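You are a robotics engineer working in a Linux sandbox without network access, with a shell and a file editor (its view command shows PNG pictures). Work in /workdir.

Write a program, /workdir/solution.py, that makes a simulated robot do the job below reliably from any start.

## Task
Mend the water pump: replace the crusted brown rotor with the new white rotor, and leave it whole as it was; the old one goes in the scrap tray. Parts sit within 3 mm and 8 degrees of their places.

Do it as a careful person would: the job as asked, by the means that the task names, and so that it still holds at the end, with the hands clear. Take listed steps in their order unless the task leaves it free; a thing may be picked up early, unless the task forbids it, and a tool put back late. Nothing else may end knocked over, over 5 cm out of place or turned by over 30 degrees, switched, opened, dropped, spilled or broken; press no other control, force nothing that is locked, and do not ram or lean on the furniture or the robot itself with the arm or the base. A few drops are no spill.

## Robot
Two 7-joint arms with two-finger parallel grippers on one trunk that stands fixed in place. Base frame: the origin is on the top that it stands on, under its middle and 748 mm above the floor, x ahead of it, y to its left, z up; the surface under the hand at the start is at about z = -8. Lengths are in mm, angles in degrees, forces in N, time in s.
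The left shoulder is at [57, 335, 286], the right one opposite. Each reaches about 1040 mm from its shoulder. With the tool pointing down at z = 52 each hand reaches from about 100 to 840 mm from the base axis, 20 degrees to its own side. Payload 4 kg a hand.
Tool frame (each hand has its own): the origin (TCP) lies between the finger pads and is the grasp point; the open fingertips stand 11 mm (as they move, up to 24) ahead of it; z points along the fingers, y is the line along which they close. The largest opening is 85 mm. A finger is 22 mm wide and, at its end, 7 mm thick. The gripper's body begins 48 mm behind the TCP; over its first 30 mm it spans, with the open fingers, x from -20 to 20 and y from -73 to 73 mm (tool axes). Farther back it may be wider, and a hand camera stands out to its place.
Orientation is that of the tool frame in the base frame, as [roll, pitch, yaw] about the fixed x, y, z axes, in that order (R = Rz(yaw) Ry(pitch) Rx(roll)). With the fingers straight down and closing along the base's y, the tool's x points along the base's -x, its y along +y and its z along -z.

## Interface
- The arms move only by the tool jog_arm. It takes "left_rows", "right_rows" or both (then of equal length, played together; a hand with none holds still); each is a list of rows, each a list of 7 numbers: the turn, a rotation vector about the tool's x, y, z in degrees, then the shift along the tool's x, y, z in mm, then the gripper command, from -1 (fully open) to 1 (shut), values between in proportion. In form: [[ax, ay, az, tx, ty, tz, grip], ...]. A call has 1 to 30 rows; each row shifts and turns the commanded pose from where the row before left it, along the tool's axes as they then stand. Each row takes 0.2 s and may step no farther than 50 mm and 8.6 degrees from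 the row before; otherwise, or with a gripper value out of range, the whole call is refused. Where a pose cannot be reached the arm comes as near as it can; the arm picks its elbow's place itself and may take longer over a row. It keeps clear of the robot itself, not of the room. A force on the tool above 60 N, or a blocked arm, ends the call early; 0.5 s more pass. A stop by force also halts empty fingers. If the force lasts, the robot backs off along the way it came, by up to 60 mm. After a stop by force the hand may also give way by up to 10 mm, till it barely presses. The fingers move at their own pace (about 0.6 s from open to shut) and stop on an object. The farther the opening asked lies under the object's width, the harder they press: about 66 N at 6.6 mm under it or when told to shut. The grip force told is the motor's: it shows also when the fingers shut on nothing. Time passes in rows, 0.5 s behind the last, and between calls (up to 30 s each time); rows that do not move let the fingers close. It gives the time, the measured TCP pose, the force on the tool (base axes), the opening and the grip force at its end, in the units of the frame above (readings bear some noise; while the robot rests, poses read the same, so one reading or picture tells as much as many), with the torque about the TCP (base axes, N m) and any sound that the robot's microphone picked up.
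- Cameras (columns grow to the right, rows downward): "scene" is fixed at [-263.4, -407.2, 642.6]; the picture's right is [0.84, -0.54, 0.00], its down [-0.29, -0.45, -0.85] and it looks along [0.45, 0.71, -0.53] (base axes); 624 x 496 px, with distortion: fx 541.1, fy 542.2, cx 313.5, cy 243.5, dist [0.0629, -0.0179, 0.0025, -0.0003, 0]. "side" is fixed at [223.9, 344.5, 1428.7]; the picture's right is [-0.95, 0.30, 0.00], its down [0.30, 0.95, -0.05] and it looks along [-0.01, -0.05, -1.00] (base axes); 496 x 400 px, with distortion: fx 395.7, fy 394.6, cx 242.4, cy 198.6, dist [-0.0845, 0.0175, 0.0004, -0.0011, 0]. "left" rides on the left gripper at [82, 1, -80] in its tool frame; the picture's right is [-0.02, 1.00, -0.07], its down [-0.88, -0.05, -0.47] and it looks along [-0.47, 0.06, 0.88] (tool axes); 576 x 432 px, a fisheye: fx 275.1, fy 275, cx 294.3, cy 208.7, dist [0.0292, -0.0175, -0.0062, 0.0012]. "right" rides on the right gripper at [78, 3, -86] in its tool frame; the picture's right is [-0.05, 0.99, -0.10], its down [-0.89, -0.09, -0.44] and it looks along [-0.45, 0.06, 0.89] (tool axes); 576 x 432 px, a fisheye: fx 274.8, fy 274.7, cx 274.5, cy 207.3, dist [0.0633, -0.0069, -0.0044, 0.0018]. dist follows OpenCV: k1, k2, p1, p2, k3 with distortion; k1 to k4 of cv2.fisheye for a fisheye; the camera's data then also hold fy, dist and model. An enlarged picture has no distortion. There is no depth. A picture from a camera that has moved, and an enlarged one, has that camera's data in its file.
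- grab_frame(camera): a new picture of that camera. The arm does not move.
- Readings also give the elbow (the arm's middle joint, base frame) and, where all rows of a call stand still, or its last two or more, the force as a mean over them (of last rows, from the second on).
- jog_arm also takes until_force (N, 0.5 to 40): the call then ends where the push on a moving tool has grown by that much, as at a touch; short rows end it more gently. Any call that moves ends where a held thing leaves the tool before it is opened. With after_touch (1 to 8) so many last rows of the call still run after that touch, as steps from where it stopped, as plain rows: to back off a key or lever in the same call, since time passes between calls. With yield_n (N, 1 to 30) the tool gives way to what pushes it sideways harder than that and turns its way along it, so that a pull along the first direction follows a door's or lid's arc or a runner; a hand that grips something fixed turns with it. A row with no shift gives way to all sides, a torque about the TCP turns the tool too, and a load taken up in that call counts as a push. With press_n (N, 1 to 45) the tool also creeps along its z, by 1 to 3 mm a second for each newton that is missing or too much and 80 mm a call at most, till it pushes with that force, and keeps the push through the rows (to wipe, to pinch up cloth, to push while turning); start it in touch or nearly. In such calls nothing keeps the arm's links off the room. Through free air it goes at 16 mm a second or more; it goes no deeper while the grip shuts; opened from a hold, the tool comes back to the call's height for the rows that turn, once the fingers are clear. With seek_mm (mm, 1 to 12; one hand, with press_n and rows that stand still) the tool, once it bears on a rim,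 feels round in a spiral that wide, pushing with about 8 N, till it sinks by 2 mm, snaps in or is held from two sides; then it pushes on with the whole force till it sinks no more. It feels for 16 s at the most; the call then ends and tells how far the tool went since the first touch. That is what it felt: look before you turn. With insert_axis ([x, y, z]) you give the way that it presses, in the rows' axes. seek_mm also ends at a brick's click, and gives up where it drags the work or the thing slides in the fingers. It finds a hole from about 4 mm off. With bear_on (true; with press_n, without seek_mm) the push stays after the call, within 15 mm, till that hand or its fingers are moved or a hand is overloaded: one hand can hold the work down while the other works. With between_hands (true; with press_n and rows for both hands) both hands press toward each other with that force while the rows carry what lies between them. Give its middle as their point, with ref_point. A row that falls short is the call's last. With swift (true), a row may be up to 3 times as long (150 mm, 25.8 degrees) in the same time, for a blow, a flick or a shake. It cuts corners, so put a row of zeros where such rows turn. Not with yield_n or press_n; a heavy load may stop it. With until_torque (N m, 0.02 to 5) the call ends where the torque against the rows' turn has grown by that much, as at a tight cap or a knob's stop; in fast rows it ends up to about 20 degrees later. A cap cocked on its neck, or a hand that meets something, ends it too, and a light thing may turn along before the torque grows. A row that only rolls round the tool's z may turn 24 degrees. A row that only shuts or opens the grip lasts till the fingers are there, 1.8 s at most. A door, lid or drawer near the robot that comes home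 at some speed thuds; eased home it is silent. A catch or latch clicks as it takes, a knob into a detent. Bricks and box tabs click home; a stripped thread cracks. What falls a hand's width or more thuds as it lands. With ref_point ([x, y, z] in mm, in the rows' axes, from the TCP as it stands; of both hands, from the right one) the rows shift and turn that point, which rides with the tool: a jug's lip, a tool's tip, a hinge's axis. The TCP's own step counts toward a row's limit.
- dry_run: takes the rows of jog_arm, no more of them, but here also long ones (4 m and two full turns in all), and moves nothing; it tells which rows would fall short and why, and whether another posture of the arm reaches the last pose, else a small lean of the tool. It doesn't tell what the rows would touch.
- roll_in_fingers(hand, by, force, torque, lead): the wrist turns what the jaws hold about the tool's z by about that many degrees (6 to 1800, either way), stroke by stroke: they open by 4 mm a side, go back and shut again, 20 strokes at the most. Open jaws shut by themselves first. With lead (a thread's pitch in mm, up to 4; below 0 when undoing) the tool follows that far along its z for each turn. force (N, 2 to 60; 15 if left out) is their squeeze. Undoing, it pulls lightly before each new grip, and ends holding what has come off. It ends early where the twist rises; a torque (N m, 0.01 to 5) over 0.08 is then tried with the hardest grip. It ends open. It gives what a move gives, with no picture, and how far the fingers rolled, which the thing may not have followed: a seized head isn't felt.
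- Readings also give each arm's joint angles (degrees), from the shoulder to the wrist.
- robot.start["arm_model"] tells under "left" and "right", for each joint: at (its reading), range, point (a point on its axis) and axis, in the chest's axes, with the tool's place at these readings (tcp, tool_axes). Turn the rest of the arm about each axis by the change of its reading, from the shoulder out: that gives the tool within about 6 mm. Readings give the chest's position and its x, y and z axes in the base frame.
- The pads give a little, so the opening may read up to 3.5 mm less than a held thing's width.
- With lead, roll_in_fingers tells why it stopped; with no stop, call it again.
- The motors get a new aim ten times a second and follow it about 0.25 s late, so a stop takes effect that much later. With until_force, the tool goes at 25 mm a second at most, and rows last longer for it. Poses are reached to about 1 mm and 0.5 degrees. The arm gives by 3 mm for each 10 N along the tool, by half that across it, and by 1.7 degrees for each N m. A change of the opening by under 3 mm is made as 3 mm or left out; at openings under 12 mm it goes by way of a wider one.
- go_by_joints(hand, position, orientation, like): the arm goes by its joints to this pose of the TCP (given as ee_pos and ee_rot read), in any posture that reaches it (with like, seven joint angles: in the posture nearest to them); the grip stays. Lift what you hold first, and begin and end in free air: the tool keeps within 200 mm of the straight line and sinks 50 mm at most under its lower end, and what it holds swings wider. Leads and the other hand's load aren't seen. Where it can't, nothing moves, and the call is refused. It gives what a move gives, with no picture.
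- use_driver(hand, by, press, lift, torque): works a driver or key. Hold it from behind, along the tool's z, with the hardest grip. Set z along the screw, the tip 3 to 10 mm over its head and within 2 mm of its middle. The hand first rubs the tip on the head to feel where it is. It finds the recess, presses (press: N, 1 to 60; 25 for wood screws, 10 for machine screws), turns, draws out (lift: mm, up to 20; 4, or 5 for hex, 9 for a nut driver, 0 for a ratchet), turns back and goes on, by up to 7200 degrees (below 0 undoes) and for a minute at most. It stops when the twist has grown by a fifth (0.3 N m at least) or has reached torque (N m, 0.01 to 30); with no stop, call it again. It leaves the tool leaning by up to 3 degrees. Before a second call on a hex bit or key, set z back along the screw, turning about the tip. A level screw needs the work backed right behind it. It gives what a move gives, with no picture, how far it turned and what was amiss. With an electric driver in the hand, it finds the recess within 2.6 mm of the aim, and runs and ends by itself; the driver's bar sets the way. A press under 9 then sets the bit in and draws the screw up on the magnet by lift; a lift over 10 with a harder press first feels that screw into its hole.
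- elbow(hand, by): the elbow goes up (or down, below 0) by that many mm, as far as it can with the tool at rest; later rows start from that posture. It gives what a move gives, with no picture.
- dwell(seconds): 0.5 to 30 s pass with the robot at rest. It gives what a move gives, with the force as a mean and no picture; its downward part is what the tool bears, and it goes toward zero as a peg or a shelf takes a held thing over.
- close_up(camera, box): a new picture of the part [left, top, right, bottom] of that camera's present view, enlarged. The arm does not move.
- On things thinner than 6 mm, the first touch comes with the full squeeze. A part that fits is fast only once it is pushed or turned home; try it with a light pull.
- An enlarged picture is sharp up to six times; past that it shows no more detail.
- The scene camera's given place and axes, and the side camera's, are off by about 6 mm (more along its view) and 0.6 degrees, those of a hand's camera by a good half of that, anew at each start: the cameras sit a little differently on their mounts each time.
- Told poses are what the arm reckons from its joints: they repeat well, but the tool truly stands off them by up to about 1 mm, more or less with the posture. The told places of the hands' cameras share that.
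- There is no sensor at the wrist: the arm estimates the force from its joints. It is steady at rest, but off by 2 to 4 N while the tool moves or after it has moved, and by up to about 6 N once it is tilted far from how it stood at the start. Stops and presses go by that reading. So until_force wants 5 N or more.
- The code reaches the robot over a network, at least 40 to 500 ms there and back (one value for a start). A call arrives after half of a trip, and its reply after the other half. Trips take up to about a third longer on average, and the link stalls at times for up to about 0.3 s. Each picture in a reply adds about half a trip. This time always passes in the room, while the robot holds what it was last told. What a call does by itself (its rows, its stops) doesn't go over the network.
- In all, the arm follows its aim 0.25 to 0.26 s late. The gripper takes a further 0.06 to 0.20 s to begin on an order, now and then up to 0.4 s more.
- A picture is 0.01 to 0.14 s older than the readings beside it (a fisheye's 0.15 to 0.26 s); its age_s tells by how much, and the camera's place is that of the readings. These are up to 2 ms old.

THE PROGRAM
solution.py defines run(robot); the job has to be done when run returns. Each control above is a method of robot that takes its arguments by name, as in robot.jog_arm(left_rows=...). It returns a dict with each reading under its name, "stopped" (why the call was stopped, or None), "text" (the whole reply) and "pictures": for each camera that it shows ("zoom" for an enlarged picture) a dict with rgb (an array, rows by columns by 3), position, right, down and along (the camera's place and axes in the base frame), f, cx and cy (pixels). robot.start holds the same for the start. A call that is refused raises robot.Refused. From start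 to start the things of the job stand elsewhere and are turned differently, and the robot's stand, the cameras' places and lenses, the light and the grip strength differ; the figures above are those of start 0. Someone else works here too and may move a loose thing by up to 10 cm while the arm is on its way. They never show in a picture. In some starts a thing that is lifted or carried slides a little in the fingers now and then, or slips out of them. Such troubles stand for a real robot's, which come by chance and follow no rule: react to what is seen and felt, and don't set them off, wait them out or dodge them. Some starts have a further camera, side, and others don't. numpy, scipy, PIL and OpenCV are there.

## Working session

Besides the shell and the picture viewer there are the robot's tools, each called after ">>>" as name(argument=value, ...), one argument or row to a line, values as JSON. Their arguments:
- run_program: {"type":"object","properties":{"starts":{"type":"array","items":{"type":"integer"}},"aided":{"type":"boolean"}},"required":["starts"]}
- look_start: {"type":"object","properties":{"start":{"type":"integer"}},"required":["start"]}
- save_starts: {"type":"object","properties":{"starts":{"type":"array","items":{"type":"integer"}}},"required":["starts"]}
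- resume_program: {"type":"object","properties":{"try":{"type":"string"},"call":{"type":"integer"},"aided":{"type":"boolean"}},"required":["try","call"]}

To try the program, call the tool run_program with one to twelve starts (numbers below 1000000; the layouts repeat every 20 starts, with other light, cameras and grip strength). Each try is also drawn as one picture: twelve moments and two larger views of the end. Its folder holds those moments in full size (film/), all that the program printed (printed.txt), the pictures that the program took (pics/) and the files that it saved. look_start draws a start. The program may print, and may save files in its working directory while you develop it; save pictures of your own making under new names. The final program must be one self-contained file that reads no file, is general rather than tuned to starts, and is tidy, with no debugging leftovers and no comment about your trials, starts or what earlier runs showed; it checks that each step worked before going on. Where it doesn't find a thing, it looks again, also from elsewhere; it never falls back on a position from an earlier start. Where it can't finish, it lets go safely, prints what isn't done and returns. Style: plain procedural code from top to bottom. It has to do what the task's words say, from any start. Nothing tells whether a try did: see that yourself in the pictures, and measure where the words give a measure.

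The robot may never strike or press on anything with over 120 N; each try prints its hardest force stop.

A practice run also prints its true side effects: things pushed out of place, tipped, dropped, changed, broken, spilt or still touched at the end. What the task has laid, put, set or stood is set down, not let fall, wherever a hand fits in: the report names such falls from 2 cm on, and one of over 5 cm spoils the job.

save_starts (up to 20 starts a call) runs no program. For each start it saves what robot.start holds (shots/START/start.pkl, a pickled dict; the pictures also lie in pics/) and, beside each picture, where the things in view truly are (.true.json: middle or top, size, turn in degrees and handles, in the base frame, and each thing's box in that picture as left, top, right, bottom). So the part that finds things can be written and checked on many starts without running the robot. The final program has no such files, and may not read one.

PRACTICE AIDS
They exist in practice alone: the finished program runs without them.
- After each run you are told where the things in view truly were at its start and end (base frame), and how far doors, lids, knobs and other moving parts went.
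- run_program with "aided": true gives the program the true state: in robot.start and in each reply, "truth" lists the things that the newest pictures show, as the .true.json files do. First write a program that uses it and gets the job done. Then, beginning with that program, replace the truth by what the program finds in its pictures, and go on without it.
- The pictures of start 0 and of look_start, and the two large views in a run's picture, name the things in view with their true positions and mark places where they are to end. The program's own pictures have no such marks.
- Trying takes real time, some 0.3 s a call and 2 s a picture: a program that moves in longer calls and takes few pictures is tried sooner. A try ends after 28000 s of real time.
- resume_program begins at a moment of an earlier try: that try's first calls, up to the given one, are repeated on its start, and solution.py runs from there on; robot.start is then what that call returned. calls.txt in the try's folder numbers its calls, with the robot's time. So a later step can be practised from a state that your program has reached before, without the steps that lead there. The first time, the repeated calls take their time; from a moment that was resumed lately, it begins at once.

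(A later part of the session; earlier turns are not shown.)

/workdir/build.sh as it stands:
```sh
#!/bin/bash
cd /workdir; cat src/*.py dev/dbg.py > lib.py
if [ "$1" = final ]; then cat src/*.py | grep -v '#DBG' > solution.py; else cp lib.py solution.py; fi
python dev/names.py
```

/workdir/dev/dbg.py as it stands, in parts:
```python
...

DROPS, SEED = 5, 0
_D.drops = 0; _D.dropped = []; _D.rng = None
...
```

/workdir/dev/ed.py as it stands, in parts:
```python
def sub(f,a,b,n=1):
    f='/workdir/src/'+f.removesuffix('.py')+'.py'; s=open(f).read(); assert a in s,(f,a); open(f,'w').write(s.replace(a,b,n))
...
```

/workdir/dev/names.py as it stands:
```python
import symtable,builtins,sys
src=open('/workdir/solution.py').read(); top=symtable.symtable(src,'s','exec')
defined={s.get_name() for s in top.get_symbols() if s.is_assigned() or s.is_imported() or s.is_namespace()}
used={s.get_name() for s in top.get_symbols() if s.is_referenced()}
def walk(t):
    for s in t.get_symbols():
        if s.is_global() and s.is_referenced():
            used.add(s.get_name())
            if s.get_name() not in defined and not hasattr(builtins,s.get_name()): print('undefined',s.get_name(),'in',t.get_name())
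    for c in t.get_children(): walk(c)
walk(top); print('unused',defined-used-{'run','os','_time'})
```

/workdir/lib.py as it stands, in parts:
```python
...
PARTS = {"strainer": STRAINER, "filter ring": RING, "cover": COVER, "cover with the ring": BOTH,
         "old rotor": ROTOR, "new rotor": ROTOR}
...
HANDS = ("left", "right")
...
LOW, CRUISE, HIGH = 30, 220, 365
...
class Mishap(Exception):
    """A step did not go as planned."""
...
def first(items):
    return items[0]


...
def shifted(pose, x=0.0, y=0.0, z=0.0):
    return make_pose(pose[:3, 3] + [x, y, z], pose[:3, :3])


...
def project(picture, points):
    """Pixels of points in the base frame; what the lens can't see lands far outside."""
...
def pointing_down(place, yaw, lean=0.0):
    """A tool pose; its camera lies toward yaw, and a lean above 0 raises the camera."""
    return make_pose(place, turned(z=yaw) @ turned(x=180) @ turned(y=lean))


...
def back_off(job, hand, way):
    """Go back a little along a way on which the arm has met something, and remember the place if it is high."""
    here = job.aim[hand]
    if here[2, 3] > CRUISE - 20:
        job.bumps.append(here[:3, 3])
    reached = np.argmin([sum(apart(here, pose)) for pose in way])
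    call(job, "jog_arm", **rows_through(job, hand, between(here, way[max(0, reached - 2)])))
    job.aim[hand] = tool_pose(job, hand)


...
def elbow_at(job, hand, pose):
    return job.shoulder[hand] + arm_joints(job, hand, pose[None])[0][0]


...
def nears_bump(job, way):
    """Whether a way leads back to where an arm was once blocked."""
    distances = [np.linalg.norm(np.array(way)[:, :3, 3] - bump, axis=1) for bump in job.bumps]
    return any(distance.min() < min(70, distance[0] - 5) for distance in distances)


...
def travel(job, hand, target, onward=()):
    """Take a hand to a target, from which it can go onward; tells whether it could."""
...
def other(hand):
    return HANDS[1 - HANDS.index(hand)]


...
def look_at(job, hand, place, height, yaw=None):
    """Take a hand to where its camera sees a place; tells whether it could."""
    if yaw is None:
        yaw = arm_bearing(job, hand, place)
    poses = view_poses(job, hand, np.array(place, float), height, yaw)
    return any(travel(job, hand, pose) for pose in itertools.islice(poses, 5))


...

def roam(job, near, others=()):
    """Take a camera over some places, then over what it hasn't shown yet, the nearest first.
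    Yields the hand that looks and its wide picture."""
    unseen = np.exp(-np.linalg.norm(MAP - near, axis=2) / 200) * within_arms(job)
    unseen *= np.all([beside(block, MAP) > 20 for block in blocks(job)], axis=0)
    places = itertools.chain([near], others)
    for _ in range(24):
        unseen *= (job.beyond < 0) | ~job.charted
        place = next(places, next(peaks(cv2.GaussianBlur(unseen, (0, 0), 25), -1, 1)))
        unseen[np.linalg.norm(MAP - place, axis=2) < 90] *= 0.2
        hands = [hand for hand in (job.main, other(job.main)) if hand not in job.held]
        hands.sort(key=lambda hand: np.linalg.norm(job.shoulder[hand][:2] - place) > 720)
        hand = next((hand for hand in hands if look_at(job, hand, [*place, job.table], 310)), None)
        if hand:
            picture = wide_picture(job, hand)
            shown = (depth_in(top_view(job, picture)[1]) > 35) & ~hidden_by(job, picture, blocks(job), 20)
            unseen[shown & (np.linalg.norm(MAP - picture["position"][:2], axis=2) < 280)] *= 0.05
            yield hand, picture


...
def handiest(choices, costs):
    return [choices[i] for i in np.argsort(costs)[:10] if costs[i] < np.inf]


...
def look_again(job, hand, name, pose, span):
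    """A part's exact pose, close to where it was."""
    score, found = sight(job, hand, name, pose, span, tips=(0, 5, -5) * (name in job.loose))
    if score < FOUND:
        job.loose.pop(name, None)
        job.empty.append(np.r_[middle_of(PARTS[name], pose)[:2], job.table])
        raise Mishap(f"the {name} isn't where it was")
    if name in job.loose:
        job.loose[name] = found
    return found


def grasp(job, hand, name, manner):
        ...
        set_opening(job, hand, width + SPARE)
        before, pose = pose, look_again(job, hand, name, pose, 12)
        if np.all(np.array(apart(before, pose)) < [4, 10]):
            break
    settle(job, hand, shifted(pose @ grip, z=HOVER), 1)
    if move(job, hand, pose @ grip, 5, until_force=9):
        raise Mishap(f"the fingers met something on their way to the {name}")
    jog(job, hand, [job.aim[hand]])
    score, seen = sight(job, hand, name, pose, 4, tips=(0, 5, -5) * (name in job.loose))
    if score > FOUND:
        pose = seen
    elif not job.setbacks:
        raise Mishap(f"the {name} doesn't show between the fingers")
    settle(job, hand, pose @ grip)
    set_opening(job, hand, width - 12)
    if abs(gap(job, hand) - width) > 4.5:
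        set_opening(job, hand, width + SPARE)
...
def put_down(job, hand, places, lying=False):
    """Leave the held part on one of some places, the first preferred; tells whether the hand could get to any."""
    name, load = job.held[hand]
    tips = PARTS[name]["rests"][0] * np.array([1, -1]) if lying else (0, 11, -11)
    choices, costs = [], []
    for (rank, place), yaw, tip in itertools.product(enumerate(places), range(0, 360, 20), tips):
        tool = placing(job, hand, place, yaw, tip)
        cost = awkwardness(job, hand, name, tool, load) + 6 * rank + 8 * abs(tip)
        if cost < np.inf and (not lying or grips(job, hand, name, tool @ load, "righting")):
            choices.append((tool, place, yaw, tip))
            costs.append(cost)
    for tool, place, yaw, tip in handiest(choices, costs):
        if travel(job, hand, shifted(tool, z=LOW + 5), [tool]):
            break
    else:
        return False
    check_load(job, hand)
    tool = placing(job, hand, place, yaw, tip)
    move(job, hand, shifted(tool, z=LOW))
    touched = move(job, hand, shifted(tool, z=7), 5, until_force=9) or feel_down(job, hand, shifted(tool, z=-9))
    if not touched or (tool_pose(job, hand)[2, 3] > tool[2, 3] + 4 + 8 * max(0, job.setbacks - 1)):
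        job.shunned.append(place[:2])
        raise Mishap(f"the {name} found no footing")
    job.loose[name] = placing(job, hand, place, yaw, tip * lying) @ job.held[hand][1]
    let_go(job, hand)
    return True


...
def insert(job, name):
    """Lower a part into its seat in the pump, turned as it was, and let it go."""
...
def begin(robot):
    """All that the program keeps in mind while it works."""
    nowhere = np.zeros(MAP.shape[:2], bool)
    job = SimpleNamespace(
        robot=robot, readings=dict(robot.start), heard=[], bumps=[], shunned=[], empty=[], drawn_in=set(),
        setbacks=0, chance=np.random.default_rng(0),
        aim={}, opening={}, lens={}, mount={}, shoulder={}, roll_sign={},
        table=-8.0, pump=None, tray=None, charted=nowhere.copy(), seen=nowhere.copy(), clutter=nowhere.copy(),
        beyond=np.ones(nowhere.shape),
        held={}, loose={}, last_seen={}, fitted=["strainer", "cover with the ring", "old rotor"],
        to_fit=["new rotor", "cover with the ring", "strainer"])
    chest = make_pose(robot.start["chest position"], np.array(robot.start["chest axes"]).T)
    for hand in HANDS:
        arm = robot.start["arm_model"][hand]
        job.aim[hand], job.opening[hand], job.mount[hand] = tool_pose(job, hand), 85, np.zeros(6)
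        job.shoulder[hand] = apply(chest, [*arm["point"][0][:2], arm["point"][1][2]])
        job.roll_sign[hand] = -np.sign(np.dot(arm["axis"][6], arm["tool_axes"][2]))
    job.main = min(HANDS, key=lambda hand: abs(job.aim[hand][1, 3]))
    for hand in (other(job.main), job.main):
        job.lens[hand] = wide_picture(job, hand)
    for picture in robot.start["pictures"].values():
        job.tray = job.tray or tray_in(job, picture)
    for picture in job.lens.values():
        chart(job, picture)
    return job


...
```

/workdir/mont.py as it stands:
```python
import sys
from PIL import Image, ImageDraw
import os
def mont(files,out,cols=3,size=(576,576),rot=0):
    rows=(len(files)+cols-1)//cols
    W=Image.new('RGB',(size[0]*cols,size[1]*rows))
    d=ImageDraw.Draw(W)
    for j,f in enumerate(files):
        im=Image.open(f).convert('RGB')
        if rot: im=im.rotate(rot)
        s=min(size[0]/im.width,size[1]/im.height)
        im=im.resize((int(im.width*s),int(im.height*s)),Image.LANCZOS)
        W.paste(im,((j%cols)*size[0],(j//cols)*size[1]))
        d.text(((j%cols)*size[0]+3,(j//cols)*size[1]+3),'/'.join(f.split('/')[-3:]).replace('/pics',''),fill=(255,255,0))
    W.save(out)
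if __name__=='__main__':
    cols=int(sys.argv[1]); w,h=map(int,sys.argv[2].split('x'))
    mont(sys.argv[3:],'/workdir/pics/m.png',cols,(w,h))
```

```bash
cd /workdir && python mont.py 2 624x496 runs/029_start194/pics/000_scene.png runs/029_start194/pics/000_side.png; for r in 015_start14 018_start74 022_start134 022_start154 025_start74 027_start174; do echo $r; grep "upper arm" runs/$r/log.txt | grep -v MISHAP | cut -c1-120 | head -3; done; ls shots; python - <<'E'
import pickle,glob,numpy as np
for s in sorted(int(p.split('/')[1]) for p in glob.glob('shots/*/start.pkl'))[:40]:
    d=pickle.load(open(f'shots/{s}/start.pkl','rb'))
    print(s,{k:np.round(v['position']).tolist() for k,v in d['pictures'].items() if k in('scene','side')})
E
```

```text
015_start14
3   . go_ l t4 0 <393.0 95.7 360.2 y-163 t177.8> F [-2.5 2.3 -7.4] g85.3 q3=-0 q7=128 stopped (left hand): the arm was b
018_start74
59   . jog l t111 8 <174.5 118.6 300.1 y-90 t179.8> F [1.0 -0.8 -1.0] g85.2 q3=14 q7=25 e23 stopped in row 7 (left hand)
325   . jog l t765 19 <247.3 73.5 151.2 y-60 t180.0> F [0.2 2.3 -1.1] g43.2 q3=-25 q7=-4 e47 stopped in row 3 (left hand
326   . jog l t766 7 <245.8 73.5 152.7 y-60 t179.6> F [3.3 0.1 -1.0] g43.2 q3=-25 q7=-4 e47 stopped in row 2 (left hand)
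022_start134
225   . jog l t345 17 <282.5 108.1 222.1 y-38 t179.6> F [-1.2 0.4 -0.5] g43.6 q3=-21 q7=-11 e24 stopped in row 9 (left h
226   . jog l t346 2 <281.0 109.3 221.1 y-38 t179.9> F [-0.3 1.0 0.2] g43.6 q3=-21 q7=-11 e24 stopped in row 2 (left han
022_start154
139   . jog l t277 18 <267.5 56.3 302.3 y-50 t179.6> F [-0.1 0.4 -1.0] g85.1 q3=-31 q7=-8 e30 stopped in row 11 (left ha
140   . jog l t278 3 <266.4 57.4 301.5 y-50 t179.6> F [0.0 0.4 0.6] g85.1 q3=-31 q7=-7 e30 stopped in row 2 (left hand):
296   . jog l t522 18 <313.4 144.6 226.0 y-39 t179.1> F [-1.2 -0.2 1.0] g42.8 q3=-16 q7=-1 e18 stopped in row 8 (left ha
025_start74
218   . jog l t415 10 <346.0 210.4 222.3 y-0 t179.8> F [0.7 -0.4 -0.3] g12.8 q3=-4 q7=-23 e9 stopped in row 5 (left hand
027_start174
315   . jog l t563 7 <85.8 102.0 273.3 y-78 t179.4> F [-1.7 -1.1 -1.4] g42.9 q3=-1 q7=-5 e4 stopped in row 4 (left hand)
452   . jog l t849 9 <-64.8 137.9 241.4 y-111 t179.0> F [-1.2 -1.5 -1.8] g42.9 q3=-5 q7=-10 e1 stopped in row 3 (left ha
0
1
10
11
12
13
14
15
16
17
18
19
2
20
21
22
23
24
25
26
27
28
29
3
30
31
32
33
34
35
36
37
38
39
4
5
6
7
8
9
0 {'scene': [-263.0, -407.0, 643.0], 'side': [224.0, 344.0, 1429.0]}
1 {'scene': [-404.0, -471.0, 1066.0], 'side': [-88.0, 60.0, 1031.0]}
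2 {'scene': [427.0, -363.0, 864.0], 'side': [-122.0, 273.0, 1003.0]}
3 {'scene': [-189.0, -245.0, 861.0], 'side': [-214.0, 288.0, 1322.0]}
4 {'scene': [80.0, -1037.0, 971.0], 'side': [21.0, -171.0, 961.0]}
5 {'scene': [602.0, -382.0, 716.0], 'side': [-173.0, 257.0, 1017.0]}
6 {'scene': [540.0, -869.0, 961.0], 'side': [-100.0, 1075.0, 878.0]}
7 {'scene': [-264.0, 478.0, 740.0], 'side': [-9.0, -95.0, 983.0]}
8 {'scene': [-31.0, -419.0, 858.0], 'side': [139.0, 255.0, 1094.0]}
9 {'scene': [141.0, -891.0, 762.0], 'side': [407.0, -178.0, 1020.0]}
10 {'scene': [-155.0, -448.0, 894.0], 'side': [-274.0, 214.0, 1436.0]}
11 {'scene': [59.0, -926.0, 817.0], 'side': [98.0, -31.0, 996.0]}
12 {'scene': [-146.0, -529.0, 793.0], 'side': [-91.0, 107.0, 1061.0]}
13 {'scene': [-1221.0, 607.0, 997.0], 'side': [-106.0, -95.0, 1010.0]}
14 {'scene': [-1043.0, -20.0, 1176.0], 'side': [133.0, -14.0, 1063.0]}
15 {'scene': [-223.0, 254.0, 841.0], 'side': [136.0, -289.0, 986.0]}
16 {'scene': [-699.0, 937.0, 1259.0], 'side': [-125.0, 262.0, 997.0]}
17 {'scene': [-770.0, -566.0, 1170.0], 'side': [340.0, 197.0, 1052.0]}
18 {'scene': [-471.0, -524.0, 879.0], 'side': [78.0, 133.0, 953.0]}
19 {'scene': [540.0, -591.0, 632.0], 'side': [-47.0, -148.0, 1032.0]}
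20 {'scene': [-166.0, 843.0, 737.0], 'side': [-148.0, -113.0, 1343.0]}
21 {'scene': [-221.0, 1286.0, 1284.0], 'side': [-38.0, 127.0, 1036.0]}
22 {'scene': [545.0, -568.0, 652.0], 'side': [-12.0, -121.0, 1045.0]}
23 {'scene': [-53.0, -356.0, 867.0], 'side': [55.0, 209.0, 1024.0]}
24 {'scene': [48.0, -815.0, 677.0], 'side': [-198.0, -169.0, 1262.0]}
25 {'scene': [-77.0, -325.0, 866.0], 'side': [-203.0, 151.0, 1392.0]}
26 {'scene': [-269.0, -395.0, 800.0], 'side': [-229.0, 231.0, 1364.0]}
27 {'scene': [206.0, 921.0, 1123.0], 'side': [-93.0, -6.0, 1019.0]}
28 {'scene': [38.0, -342.0, 919.0], 'side': [-137.0, 345.0, 1028.0]}
29 {'scene': [136.0, -830.0, 747.0], 'side': [45.0, -156.0, 988.0]}
30 {'scene': [648.0, -796.0, 1049.0], 'side': [-144.0, 68.0, 1066.0]}
31 {'scene': [218.0, -1007.0, 759.0], 'side': [198.0, -52.0, 1384.0]}
32 {'scene': [-161.0, 469.0, 908.0], 'side': [-261.0, -641.0, 539.0]}
33 {'scene': [-548.0, 604.0, 1100.0], 'side': [192.0, 100.0, 1088.0]}
34 {'scene': [-266.0, -65.0, 914.0], 'side': [489.0, -126.0, 1046.0]}
35 {'scene': [-858.0, 511.0, 1224.0], 'side': [43.0, -82.0, 1009.0]}
36 {'scene': [-220.0, -384.0, 843.0], 'side': [220.0, 78.0, 1044.0]}
37 {'scene': [227.0, 952.0, 616.0], 'side': [-48.0, 74.0, 1017.0]}
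38 {'scene': [-130.0, 722.0, 1102.0], 'side': [86.0, 27.0, 990.0]}
39 {'scene': [570.0, -774.0, 962.0], 'side': [-216.0, 167.0, 1399.0]}
```

View /workdir/pics/m.png

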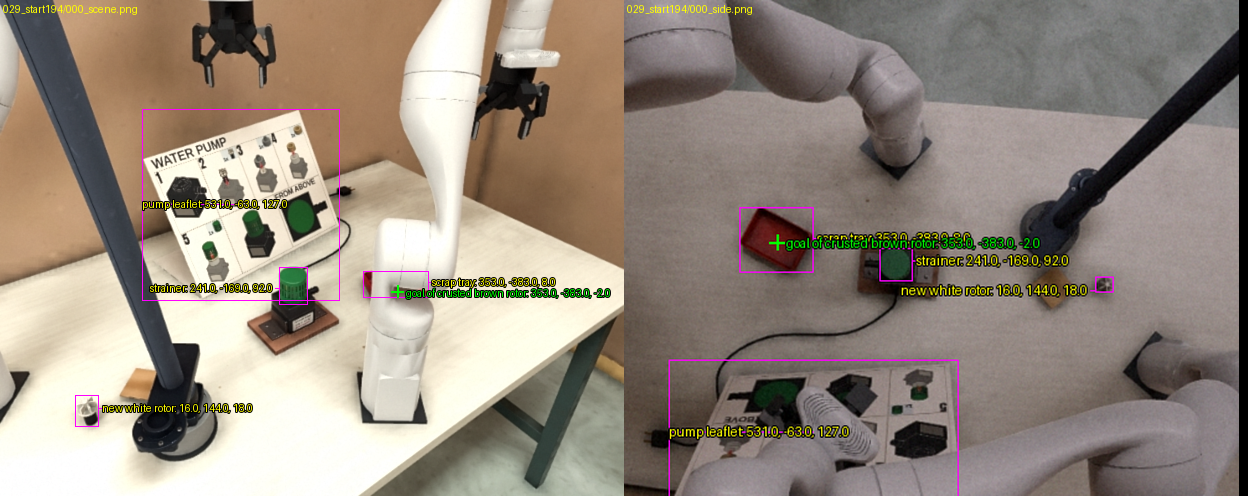

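```bash
cd /workdir && python mont.py 2 624x496 shots/14/pics/000_scene.png shots/14/pics/000_side.png shots/34/pics/000_scene.png shots/34/pics/000_side.png; sed -n 196,200p runs/028_start194/calls.txt | cut -c1-300; python - <<'E'
import pickle,numpy as np
d=pickle.load(open('shots/14/start.pkl','rb'))
print(d['arm_model']['left'])
E
./L 028_start194 185 199 170
```

```text
196 309.4 s go_by_joints
197 309.5 s dry_run
198 311.6 s jog_arm
199 312.4 s jog_arm
200 313.1 s dry_run
{'at': [34.42, 41.29, -0.46, 40.08, 0.27, 98.65, 145.23], 'range': [[-175.0, 175.0], [-126.0, 126.0], [-175.0, 175.0], [2.0, 145.0], [-175.0, 175.0], [-117.0, 117.0], [-175.0, 175.0]], 'point': [[60.0, 330.0, -128.3], [63.0, 334.4, 0.0], [181.2, 261.2, 158.1], [292.0, 177.5, 316.2], [457.8, 54.9, 347.5], [543.8, -4.9, 363.4], [543.6, -5.1, 196.0]], 'axis': [[0.0, 0.0, -1.0], [0.5652, 0.8249, 0.0], [0.5443, -0.373, 0.7514], [0.5702, 0.8215, -0.0053], [0.8126, -0.5631, 0.1501], [0.5697, 0.8219, -0.0007], [-0.0007, -0.0004, -1.0]], 'slides': [False, False, False, False, False, False, False], 'tcp': [543.5, -5.2, 53.9], 'tool_axes': [[-1.0, -0.0008, 0.0007], [-0.0008, 1.0, -0.0004], [-0.0007, -0.0004, -1.0]]}
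185 fit40 sight new rotor 0.10 <19.9 139.2 -5.9 y-4 t0.0> d [4.0 -4.5 0.0]
185 fit41 tipped new rotor 0.10 <15.8 144.3 -4.5 y-17 t5.1> d [-0.0 0.6 1.4]
185 MISHAP the new rotor doesn't show between the fingers
185 STEP close_pump
186   . jog r t291 7 <16.4 143.9 108.4 y104 t179.8> g43.1 q3=1 q7=10 e3 
188   . jog r t292 4 <16.4 143.9 108.0 y104 t179.8> g43.1 q3=1 q7=10 e3 
189 fit42 sight new rotor 0.08 <27.4 136.7 -5.9 y-25 t0.0> d [11.6 -7.0 0.0]
189 fit43 tipped new rotor 0.09 <20.1 131.7 8.4 y-16 t3.4> d [4.3 -11.9 14.3]
189 MISHAP the new rotor isn't where it was
189 STEP close_pump
190   . jog r t295 7 <16.5 143.2 163.0 y104 t179.9> g43.1 q3=0 q7=10 e5 
192   . jog r t300 14 <38.8 -102.1 219.1 y105 t179.8> g43.1 q3=-5 q7=10 e2 
193   . go_ r t303 0 <236.1 -182.5 220.0 y50 t179.8> g43.1 q3=1 q7=10 e6 
195   . jog r t304 5 <282.1 -142.7 219.6 y50 t179.7> g43.1 q3=1 q7=10 e5 
196   . go_ l t309 0 <7.4 105.9 219.6 y-103 t179.8> g43.1 q3=-8 q7=2 e1 
198   . jog l t312 7 <1.0 100.2 236.5 y-103 t179.5> g43.1 q3=-4 q7=-1 e3 stopped in row 3 (left hand): the arm was blocked (upper arm on something outside)
199   . jog l t312 1 <7.2 106.0 219.5 y-103 t180.0> g43.1 q3=-4 q7=1 e3 
199 MISHAP stopped in row 3 (left hand): the arm was blocked (upper arm on something outside)
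199 STEP close_pump
```

View /workdir/pics/m.png

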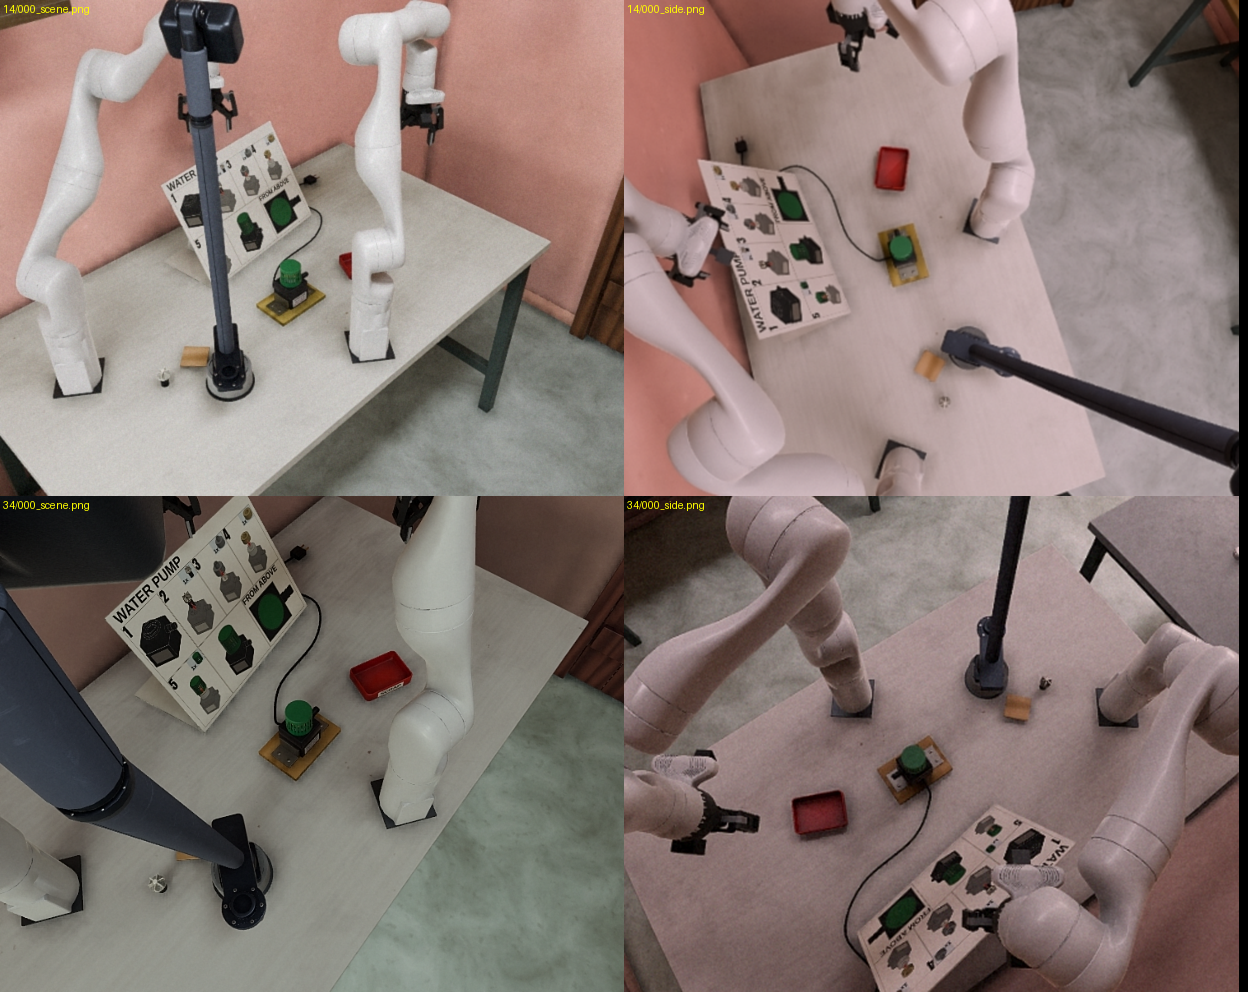

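```bash
cd /workdir && cat > /tmp/e.py <<'E'
import sys; sys.path.insert(0,'/workdir')
from lib import *
import pickle
job=SimpleNamespace(shoulder={'left':np.array([60,330,286.])})
for p in [(174,118,300),(247,73,151),(282,108,222),(267,56,302),(313,144,226),(346,210,222),(86,102,273),(-65,138,241),(1,100,236),(97,70,297),(102,77,356),(7,106,219)]:
    print(p, elbow_at(job,'left',pointing_down(p,0)).round())
d=pickle.load(open('shots/14/start.pkl','rb'))
pic=d['pictures']['scene']
def back(pic,uv,z=-6):
    r=least_squares(lambda x: project(pic,[x[0],x[1],z])-uv,[200,0]); return r.x.round()
for uv in [(0,312),(110,255),(160,232),(345,144),(550,241)]: print(uv,back(pic,uv))
E
python /tmp/e.py; ls runs/028_start194/*.png runs/028_start194/film; cat runs/028_start194/printed.txt; ls runs/022_start154 | grep -v pkl
```

```text
(174, 118, 300) [ 32. 382. 703.]
(247, 73, 151) [123. 244. 693.]
(282, 108, 222) [ 96. 294. 704.]
(267, 56, 302) [ 86. 296. 705.]
(313, 144, 226) [ 99. 301. 704.]
(346, 210, 222) [104. 312. 704.]
(86, 102, 273) [ 53. 391. 703.]
(-65, 138, 241) [ 85. 368. 705.]
(1, 100, 236) [ 68. 362. 706.]
(97, 70, 297) [ 55. 365. 705.]
(102, 77, 356) [ 51. 385. 703.]
(7, 106, 219) [ 67. 359. 706.]
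(0, 312) [309. 565.]
(110, 255) [503. 316.]
(160, 232) [592. 183.]
(345, 144) [1019. -439.]
(550, 241) [ 393. -912.]
runs/028_start194/film.png
runs/028_start194/map052.png
runs/028_start194/map062.png
runs/028_start194/map211.png

runs/028_start194/film:
00_0s.png
01_18s.png
02_43s.png
03_62s.png
04_87s.png
05_106s.png
06_135s.png
07_160s.png
08_200s.png
09_240s.png
10_303s.png
11_338s.png
Stopped, as stopped in row 4 (left hand): the arm was blocked (upper arm on something outside); the commanded pose is now the measured one. Not done: the new rotor isn't fitted; the cover with the ring isn't fitted; the strainer isn't fitted.
calls 221 t 337.6 | mishaps 185:new rotor doesn't show between fingers 189:new rotor isn't where it was 199:stopped in row 3 (left hand): arm was blocked  202:stopped in row 3 (left hand): arm was blocked  205:stopped in row 2 (left hand): arm was blocked  215:stopped in row 5 (left hand): arm was blocked  218:stopped in row 5 (left hand): arm was blocked  221:stopped in row 4 (left hand): arm was blocked 
calls.txt
film
film.png
log.txt
map049.png
map060.png
map073.png
map083.png
map089.png
map098.png
map102.png
map108.png
map114.png
map121.png
map127.png
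map131.png
map144.png
map167.png
pics
printed.txt
solution.py
```

```bash
cd /workdir && cp -r src src_028 && cat dev/ed.py && cat > /tmp/p.py <<'E'
import sys; sys.path.insert(0,'/workdir/dev')
from ed import *
sub('e_motion','job.bumps.append(here[:3, 3])','job.bumps[hand].append(here[:3, 3])')
sub('e_motion','''    distances = [np.linalg.norm(np.array(way)[:, :3, 3] - bump, axis=1) for bump in job.bumps]
''','''    distances = [np.linalg.norm(np.array(way)[:, :3, 3] - bump, axis=1) for hand in HANDS for bump in job.bumps[hand]]
''')
sub('y_begin','heard=[], bumps=[], shunned=[], empty=[], drawn_in=set(),\n        setbacks=0,','heard=[], shunned=[], empty=[], drawn_in=set(),\n        bumps={hand: [] for hand in HANDS}, setbacks=0,')
sub('h_find','''        hands = [hand for hand in (job.main, other(job.main)) if hand not in job.held]
        hands.sort(key=lambda hand: np.linalg.norm(job.shoulder[hand][:2] - place) > 720)
        hand = next((hand for hand in hands if look_at(job, hand, [*place, job.table], 310)), None)
''','''        hand = next((hand for hand in lookouts(job, place) if look_at(job, hand, [*place, job.table], 310)), None)
''')
sub('h_find','''def roam(job''','''def lookouts(job, place):
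    """The empty hands, the one that is better placed to look at a place first."""
    def cost(hand):
        out = np.linalg.norm(job.shoulder[hand][:2] - place)
        return 4 * (out > 720) + 2 * (out < 230 and job.mount[other(hand)].any()) + 2 * len(job.bumps[hand]) + (hand != job.main)

    return sorted((hand for hand in HANDS if hand not in job.held), key=cost)


def roam(job''')
sub('h_find','for _ in range(24):','for _ in range(18):')
sub('i_task','span, tips=(0, 5, -5) * (name in job.loose))','span, tips=(0, 5, -5) * (name in job.last_seen))')
sub('i_task','4, tips=(0, 5, -5) * (name in job.loose))','4, tips=(0, 5, -5) * (name in job.last_seen))')
sub('i_task','tips = PARTS[name]["rests"][0] * np.array([1, -1]) if lying else (0, 11, -11)','tips = np.outer(PARTS[name]["rests"], [1, -1]).ravel() if lying else (0, 11, -11)')
sub('i_task','''    for tool, place, yaw, tip in handiest(choices, costs):
        if travel(job, hand, shifted(tool, z=LOW + 5), [tool]):
            break
    else:
        return False
''','''    for tool, place, yaw, tip in handiest(choices, costs):
        job.shunned.append(place[:2])
        if travel(job, hand, shifted(tool, z=LOW + 5), [tool]):
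            break
        job.shunned.pop()
    else:
        return False
''')
sub('i_task','''        job.shunned.append(place[:2])
        raise Mishap(f"the {name} found no footing")
''','''        raise Mishap(f"the {name} found no footing")
    job.shunned.pop()
''')
E
python /tmp/p.py && sed -i 's/^DROPS, SEED = 5, 0/DROPS, SEED = 0, 0/' dev/dbg.py && ./build.sh
```

```text
def sub(f,a,b,n=1):
    f='/workdir/src/'+f.removesuffix('.py')+'.py'; s=open(f).read(); assert a in s,(f,a); open(f,'w').write(s.replace(a,b,n))
def fn(f,name,new):
    "replace a whole top-level function"
    import re
    f='/workdir/src/'+f.removesuffix('.py')+'.py'; s=open(f).read(); a=s.index('def '+name+'(');  m=re.search(r'\n\n\n|\Z',s[a:]); b=a+m.start()
    open(f,'w').write(s[:a]+new.strip('\n')+s[b:] if new else s[:a]+s[b+3:])
unused set()
```

>>> run_program(
  starts=[194,200,201,202,203,204,205,206,207,208,209,210],
)

```text
start 194: the program ran to its end; ended at 437 s after 290 calls; force stops 0; side effects: none; picture: runs/030_start194/film.png
truly, at the start (base frame, mm): new white rotor middle [16.0, 144.0, 18.0], turned 104.0 degrees; filter ring middle [241.0, -169.0, 102.0], turned -54.0 degrees; chamber cover middle [241.0, -169.0, 90.0], turned -54.0 degrees; strainer middle [241.0, -169.0, 92.0], turned -54.0 degrees; pump scrap top [353.0, -383.0, -2.0], turned -77.0 degrees; pump leaflet middle [531.0, -63.0, 127.0], turned -46.0 degrees; scrap tray middle [353.0, -383.0, 8.0], turned -77.0 degrees
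truly, at the end (base frame, mm): 
The pump is mended and the old rotor is in the scrap tray.
calls 290 t 437.3 | mishaps

start 200: the program ran to its end; ended at 391 s after 257 calls; force stops 0; side effects: none; picture: runs/030_start200/film.png
truly, at the start (base frame, mm): new white rotor middle [86.0, 566.0, 16.0], turned 37.0 degrees; strainer middle [244.0, 227.0, 90.0], turned -83.0 degrees; pump scrap top [319.0, -64.0, -4.0], turned -98.0 degrees; pump leaflet middle [556.0, 346.0, 130.0], turned -78.0 degrees; scrap tray middle [319.0, -64.0, 5.0], turned -98.0 degrees; rotor rest middle [243.0, 513.0, 0.0], turned -77.0 degrees
truly, at the end (base frame, mm): new white rotor middle [245.0, 227.0, 66.0], turned -21.0 degrees; filter ring middle [244.0, 227.0, 100.0], turned -83.0 degrees; chamber cover middle [244.0, 227.0, 88.0], turned -83.0 degrees; strainer middle [244.0, 227.0, 90.0], turned -83.0 degrees; crusted brown rotor middle [320.0, -64.0, 20.0], turned -140.0 degrees; pump scrap top [319.0, -64.0, -4.0], turned -98.0 degrees; rotor rest middle [243.0, 513.0, 0.0], turned -77.0 degrees; scrap tray middle [319.0, -64.0, 5.0], turned -98.0 degrees
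The pump is mended and the old rotor is in the scrap tray.
calls 257 t 390.9 | mishaps

start 201: the program ran to its end; ended at 446 s after 298 calls; force stops 0; side effects: none; picture: runs/030_start201/film.png
truly, at the start (base frame, mm): new white rotor middle [165.0, 297.0, 21.0], turned -136.0 degrees; strainer middle [274.0, 106.0, 95.0], turned -101.0 degrees; pump scrap top [122.0, -123.0, 1.0], turned -71.0 degrees; pump leaflet middle [545.0, 52.0, 126.0], turned -99.0 degrees; rotor rest middle [347.0, 389.0, 5.0], turned -103.0 degrees
truly, at the end (base frame, mm): new white rotor middle [274.0, 106.0, 71.0], turned -99.0 degrees; filter ring middle [274.0, 106.0, 105.0], turned -101.0 degrees; chamber cover middle [274.0, 106.0, 93.0], turned -101.0 degrees; strainer middle [274.0, 106.0, 95.0], turned -98.0 degrees; crusted brown rotor middle [123.0, -120.0, 25.0], turned -140.0 degrees; pump scrap top [122.0, -123.0, 1.0], turned -71.0 degrees; scrap tray middle [122.0, -123.0, 11.0], turned -71.0 degrees
The pump is mended and the old rotor is in the scrap tray.
calls 298 t 446.1 | mishaps 250:strainer has slid in fingers

start 202: the program ran to its end; ended at 725 s after 409 calls; force stops 0; side effects: none; picture: runs/030_start202/film.png
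truly, at the start (base frame, mm): new white rotor middle [188.0, 296.0, 22.0], turned 156.0 degrees; filter ring middle [209.0, 118.0, 106.0], turned -89.0 degrees; chamber cover middle [209.0, 118.0, 94.0], turned -89.0 degrees; strainer middle [209.0, 118.0, 96.0], turned -89.0 degrees; pump scrap top [206.0, -155.0, 2.0], turned -78.0 degrees; pump leaflet middle [496.0, 53.0, 131.0], turned -82.0 degrees; scrap tray middle [206.0, -155.0, 13.0], turned -78.0 degrees; rotor rest middle [224.0, 459.0, 6.0], turned -89.0 degrees
truly, at the end (base frame, mm): new white rotor middle [209.0, 119.0, 72.0], turned -150.0 degrees; filter ring middle [209.0, 118.0, 106.0], turned -89.0 degrees; chamber cover middle [209.0, 118.0, 94.0], turned -89.0 degrees; strainer middle [209.0, 118.0, 96.0], turned 169.0 degrees; crusted brown rotor middle [208.0, -152.0, 26.0], turned -140.0 degrees; pump scrap top [206.0, -155.0, 2.0], turned -78.0 degrees; scrap tray middle [206.0, -155.0, 13.0], turned -78.0 degrees; rotor rest middle [224.0, 459.0, 6.0], turned -89.0 degrees; pump leaflet middle [496.0, 53.0, 131.0], turned -82.0 degrees
The pump is mended and the old rotor is in the scrap tray.
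calls 409 t 724.5 | mishaps 229:strainer isn't where it was

start 203: the program ran to its end; ended at 409 s after 286 calls; force stops 0; side effects: none; picture: runs/030_start203/film.png
truly, at the start (base frame, mm): new white rotor middle [247.0, 204.0, 17.0], turned 140.0 degrees; filter ring middle [211.0, 98.0, 101.0], turned -97.0 degrees; chamber cover middle [211.0, 98.0, 89.0], turned -97.0 degrees; strainer middle [211.0, 98.0, 91.0], turned -97.0 degrees; pump scrap top [220.0, -134.0, -3.0], turned -78.0 degrees; pump leaflet middle [494.0, 125.0, 137.0], turned -90.0 degrees; rotor rest middle [197.0, 427.0, 1.0], turned -126.0 degrees; scrap tray middle [220.0, -134.0, 6.0], turned -78.0 degrees
truly, at the end (base frame, mm): new white rotor middle [211.0, 99.0, 67.0], turned 84.0 degrees; filter ring middle [211.0, 98.0, 101.0], turned -96.0 degrees; chamber cover middle [211.0, 98.0, 89.0], turned -96.0 degrees; strainer middle [211.0, 98.0, 91.0], turned -97.0 degrees; crusted brown rotor middle [222.0, -133.0, 21.0], turned -120.0 degrees; pump scrap top [220.0, -134.0, -3.0], turned -78.0 degrees; rotor rest middle [197.0, 427.0, 1.0], turned -126.0 degrees; scrap tray middle [220.0, -134.0, 6.0], turned -78.0 degrees; pump leaflet middle [494.0, 125.0, 137.0], turned -90.0 degrees
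The pump is mended and the old rotor is in the scrap tray.
calls 286 t 408.6 | mishaps 129:new rotor isn't where it was 155:new rotor L

start 204: the program ran to its end; ended at 372 s after 202 calls; force stops 0; side effects: none; picture: runs/030_start204/film.png
truly, at the start (base frame, mm): new white rotor middle [260.0, 73.0, 15.0], turned -145.0 degrees; filter ring middle [254.0, -65.0, 99.0], turned -75.0 degrees; chamber cover middle [254.0, -65.0, 87.0], turned -75.0 degrees; strainer middle [254.0, -65.0, 89.0], turned -75.0 degrees; pump scrap top [204.0, -301.0, -6.0], turned -105.0 degrees; pump leaflet middle [550.0, -61.0, 128.0], turned -60.0 degrees; scrap tray middle [204.0, -301.0, 4.0], turned -105.0 degrees
truly, at the end (base frame, mm): new white rotor middle [254.0, -66.0, 65.0], turned 165.0 degrees; filter ring middle [255.0, -65.0, 99.0], turned -75.0 degrees; chamber cover middle [254.0, -65.0, 87.0], turned -75.0 degrees; strainer middle [254.0, -65.0, 89.0], turned -76.0 degrees; crusted brown rotor middle [206.0, -302.0, 18.0], turned -80.0 degrees; pump scrap top [204.0, -301.0, -6.0], turned -105.0 degrees; scrap tray middle [204.0, -301.0, 4.0], turned -105.0 degrees; pump leaflet middle [550.0, -61.0, 128.0], turned -60.0 degrees
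The pump is mended and the old rotor is in the scrap tray.
calls 202 t 370.8 | mishaps

start 205: the program ran to its end; ended at 344 s after 213 calls; force stops 0; side effects: none; picture: runs/030_start205/film.png
truly, at the start (base frame, mm): new white rotor middle [153.0, 148.0, 21.0], turned -27.0 degrees; filter ring middle [220.0, 191.0, 105.0], turned -79.0 degrees; chamber cover middle [220.0, 191.0, 93.0], turned -79.0 degrees; strainer middle [220.0, 191.0, 95.0], turned -79.0 degrees; pump scrap top [173.0, -35.0, 1.0], turned -48.0 degrees; pump leaflet middle [476.0, 222.0, 139.0], turned -69.0 degrees; scrap tray middle [173.0, -35.0, 11.0], turned -48.0 degrees
truly, at the end (base frame, mm): new white rotor middle [220.0, 191.0, 71.0], turned 42.0 degrees; filter ring middle [220.0, 191.0, 105.0], turned -78.0 degrees; chamber cover middle [220.0, 191.0, 93.0], turned -78.0 degrees; strainer middle [220.0, 191.0, 95.0], turned -170.0 degrees; crusted brown rotor middle [174.0, -33.0, 25.0], turned -120.0 degrees; pump scrap top [173.0, -35.0, 1.0], turned -48.0 degrees; scrap tray middle [173.0, -35.0, 11.0], turned -48.0 degrees; rotor rest middle [102.0, 484.0, 5.0], turned -132.0 degrees; pump leaflet middle [476.0, 222.0, 139.0], turned -69.0 degrees
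The pump is mended and the old rotor is in the scrap tray.
calls 213 t 343.4 | mishaps 173:strainer isn't where it was

start 206: the program ran to its end; ended at 444 s after 263 calls; force stops 0; side effects: none; picture: runs/030_start206/film.png
truly, at the start (base frame, mm): new white rotor middle [242.0, 257.0, 16.0], turned -143.0 degrees; filter ring middle [223.0, 120.0, 100.0], turned -88.0 degrees; chamber cover middle [223.0, 120.0, 88.0], turned -88.0 degrees; strainer middle [223.0, 120.0, 90.0], turned -88.0 degrees; pump scrap top [206.0, -206.0, -4.0], turned -108.0 degrees; pump leaflet middle [544.0, 158.0, 131.0], turned -90.0 degrees; scrap tray middle [206.0, -206.0, 5.0], turned -108.0 degrees
truly, at the end (base frame, mm): new white rotor middle [223.0, 120.0, 66.0], turned -144.0 degrees; filter ring middle [224.0, 120.0, 100.0], turned -87.0 degrees; chamber cover middle [223.0, 120.0, 88.0], turned -87.0 degrees; strainer middle [223.0, 120.0, 90.0], turned -88.0 degrees; crusted brown rotor middle [208.0, -206.0, 20.0], turned -140.0 degrees; pump scrap top [206.0, -206.0, -4.0], turned -108.0 degrees; scrap tray middle [206.0, -206.0, 5.0], turned -108.0 degrees
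The pump is mended and the old rotor is in the scrap tray.
calls 263 t 443.4 | mishaps

start 207: the program ran to its end; ended at 419 s after 273 calls; force stops 0; side effects: none; picture: runs/030_start207/film.png
truly, at the start (base frame, mm): new white rotor middle [190.0, 245.0, 19.0], turned -93.0 degrees; strainer middle [199.0, 104.0, 93.0], turned -90.0 degrees; pump scrap top [231.0, -178.0, -1.0], turned -73.0 degrees; pump leaflet middle [514.0, 63.0, 125.0], turned -80.0 degrees; rotor rest middle [180.0, 352.0, 3.0], turned -105.0 degrees; scrap tray middle [231.0, -178.0, 10.0], turned -73.0 degrees
truly, at the end (base frame, mm): new white rotor middle [199.0, 106.0, 69.0], turned -90.0 degrees; filter ring middle [199.0, 104.0, 103.0], turned -90.0 degrees; chamber cover middle [199.0, 104.0, 91.0], turned -90.0 degrees; strainer middle [199.0, 104.0, 93.0], turned -90.0 degrees; crusted brown rotor middle [233.0, -177.0, 23.0], turned -140.0 degrees; pump scrap top [231.0, -178.0, -1.0], turned -73.0 degrees; scrap tray middle [231.0, -178.0, 10.0], turned -73.0 degrees; rotor rest middle [180.0, 352.0, 3.0], turned -105.0 degrees; pump leaflet middle [514.0, 63.0, 125.0], turned -80.0 degrees
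The pump is mended and the old rotor is in the scrap tray.
calls 273 t 419.3 | mishaps

start 208: the program ran to its end; ended at 355 s after 217 calls; force stops 0; side effects: none; picture: runs/030_start208/film.png
truly, at the start (base frame, mm): new white rotor middle [148.0, 251.0, 22.0], turned 31.0 degrees; filter ring middle [212.0, 263.0, 106.0], turned -82.0 degrees; chamber cover middle [212.0, 263.0, 94.0], turned -82.0 degrees; strainer middle [212.0, 263.0, 96.0], turned -82.0 degrees; pump scrap top [136.0, -65.0, 1.0], turned -122.0 degrees; pump leaflet middle [448.0, 355.0, 140.0], turned -74.0 degrees; scrap tray middle [136.0, -65.0, 11.0], turned -122.0 degrees
truly, at the end (base frame, mm): new white rotor middle [212.0, 263.0, 72.0], turned 98.0 degrees; filter ring middle [212.0, 263.0, 106.0], turned -81.0 degrees; chamber cover middle [212.0, 263.0, 94.0], turned -81.0 degrees; strainer middle [212.0, 263.0, 96.0], turned -81.0 degrees; crusted brown rotor middle [135.0, -63.0, 25.0], turned -80.0 degrees; pump scrap top [136.0, -65.0, 1.0], turned -122.0 degrees; rotor rest middle [112.0, 583.0, 6.0], turned -42.0 degrees; scrap tray middle [136.0, -65.0, 11.0], turned -122.0 degrees
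The pump is mended and the old rotor is in the scrap tray.
calls 217 t 354.3 | mishaps

start 209: the program ran to its end; ended at 427 s after 270 calls; force stops 0; side effects: none; picture: runs/030_start209/film.png
truly, at the start (base frame, mm): new white rotor middle [261.0, 63.0, 16.0], turned 61.0 degrees; strainer middle [167.0, -94.0, 91.0], turned -77.0 degrees; pump scrap top [243.0, -393.0, -4.0], turned -135.0 degrees; pump leaflet middle [482.0, -113.0, 133.0], turned -70.0 degrees; scrap tray middle [243.0, -393.0, 6.0], turned -135.0 degrees
truly, at the end (base frame, mm): 
The pump is mended and the old rotor is in the scrap tray.
calls 270 t 426.1 | mishaps

start 210: the program ran to its end; ended at 449 s after 280 calls; force stops 0; side effects: none; picture: runs/030_start210/film.png
truly, at the start (base frame, mm): new white rotor middle [151.0, 269.0, 20.0], turned 102.0 degrees; filter ring middle [201.0, 130.0, 105.0], turned -78.0 degrees; chamber cover middle [201.0, 130.0, 93.0], turned -78.0 degrees; strainer middle [201.0, 130.0, 95.0], turned -78.0 degrees; pump scrap top [193.0, -214.0, 1.0], turned -50.0 degrees; pump leaflet middle [475.0, 229.0, 138.0], turned -80.0 degrees; rotor rest middle [164.0, 473.0, 4.0], turned -98.0 degrees
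truly, at the end (base frame, mm): filter ring middle [202.0, 129.0, 105.0], turned -79.0 degrees; chamber cover middle [201.0, 130.0, 93.0], turned -79.0 degrees; strainer middle [201.0, 130.0, 95.0], turned -78.0 degrees; crusted brown rotor middle [194.0, -213.0, 25.0], turned -139.0 degrees; pump scrap top [193.0, -214.0, 1.0], turned -50.0 degrees; scrap tray middle [193.0, -214.0, 11.0], turned -50.0 degrees
The pump is mended and the old rotor is in the scrap tray.
calls 280 t 448.7 | mishaps
```

```bash
cd /workdir && grep "fit.*strainer" runs/030_start205/log.txt | cut -c1-120 | head -30; cat dev/show.py
```

```text
7 fit1 sight strainer 0.96 <221.2 197.1 68.1 y0 t0.0> d [-18.8 1.1 2.1]
13 fit2 sight strainer 0.92 <221.3 196.3 69.1 y0 t0.0> d [0.1 -0.8 1.0]
16 fit3 sight strainer 0.89 <221.1 197.0 69.8 y0 t0.0> d [-0.1 0.7 0.7]
25 fit4 sight strainer 0.93 <225.2 188.7 69.8 y0 t0.0> d [4.0 -8.3 -1.2]
29 fit5 sight strainer 0.93 <221.4 196.6 69.5 y0 t0.0> d [0.3 -0.4 -1.6]
33 fit6 sight strainer 0.81 <213.6 191.3 69.6 y0 t0.0> d [-7.5 -5.7 -1.5]
37 fit7 sight strainer 0.89 <220.8 197.0 69.7 y0 t0.0> d [-0.3 -0.0 -1.4]
52 fit9 sight strainer 0.86 <219.6 191.1 71.1 y-78 t0.0> d [-0.1 0.0 0.0]
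56 fit10 sight strainer 0.86 <219.4 191.0 71.1 y-78 t0.0> d [-0.1 -0.1 0.0]
62 fit11 sight strainer 0.57 <291.5 44.1 32.1 y-91 t0.0> d [-0.2 -0.0 0.0]
62 fit12 tipped strainer 0.76 <292.1 44.6 33.0 y-91 t0.3> d [0.5 0.5 0.9]
173 fit33 sight strainer 0.08 <303.5 46.6 -2.9 y-91 t0.0> d [11.5 2.6 0.0]
173 fit34 tipped strainer 0.15 <286.0 37.8 6.8 y-91 t6.2> d [-6.0 -6.2 9.7]
178 fit35 identify strainer 0.79 <296.5 -36.8 -3.1 y0 t0.0> d [-5.6 -5.0 -0.2]
181 fit36 inspect strainer 0.85 <296.3 -35.8 -3.0 y0 t0.0> d [-0.1 0.9 0.1]
185 fit37 sight strainer 0.80 <296.4 -35.5 -3.0 y0 t0.0> d [0.1 0.3 0.0]
185 fit38 tipped strainer 0.80 <296.7 -35.4 -2.9 y-0 t0.4> d [0.4 0.4 0.1]
189 fit39 sight strainer 0.85 <296.4 -35.5 -3.0 y0 t0.0> d [-0.0 -0.0 0.0]
189 fit40 tipped strainer 0.83 <296.5 -35.4 -2.9 y-0 t0.2> d [0.1 0.1 0.1]
196 fit41 sight strainer 0.75 <220.0 191.6 131.7 y-78 t0.6> d [0.1 0.1 0.0]
196 fit42 tipped strainer 0.84 <220.3 191.3 132.1 y-78 t0.5> d [0.4 -0.2 0.4]
from viz import *
def loadfit(run,k):
    n,tag,name,fitted,p,fit,guess,table=pickle.load(open(f'/workdir/runs/{run}/f{k:03d}.pkl','rb'))
    job=SimpleNamespace(fitted=[name] if fitted else [],table=table)
    return SimpleNamespace(n=n,tag=tag,name=name,part=visible(job,name),p=with_edges(p),score=fit[0],pose=fit[1],guess=guess,job=job)
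if __name__=='__main__':
    ims=[]
    for a in sys.argv[1:]:
        if '_' in a: run=a; continue
        f=loadfit(run,int(a)); ims.append(draw(f.part,f.pose,f.p,f'{run[9:]}:{a} {f.tag} {f.score:.2f}',1.25))
    sheet(ims,min(4,len(ims)),440)
```

```bash
cd /workdir/dev && python - <<'E'
import pickle,cv2,numpy as np
ims=[]
for k in (5,9,10,36,37,39):
    p=pickle.load(open(f'/workdir/runs/030_start205/f{k:03d}.pkl','rb'))[4]
    ims.append(cv2.resize(p['rgb'],(440,440))[...,::-1])
cv2.imwrite('/workdir/pics/m.png',np.vstack([np.hstack(ims[:3]),np.hstack(ims[3:])]))
E
```

```text
(no output)
```

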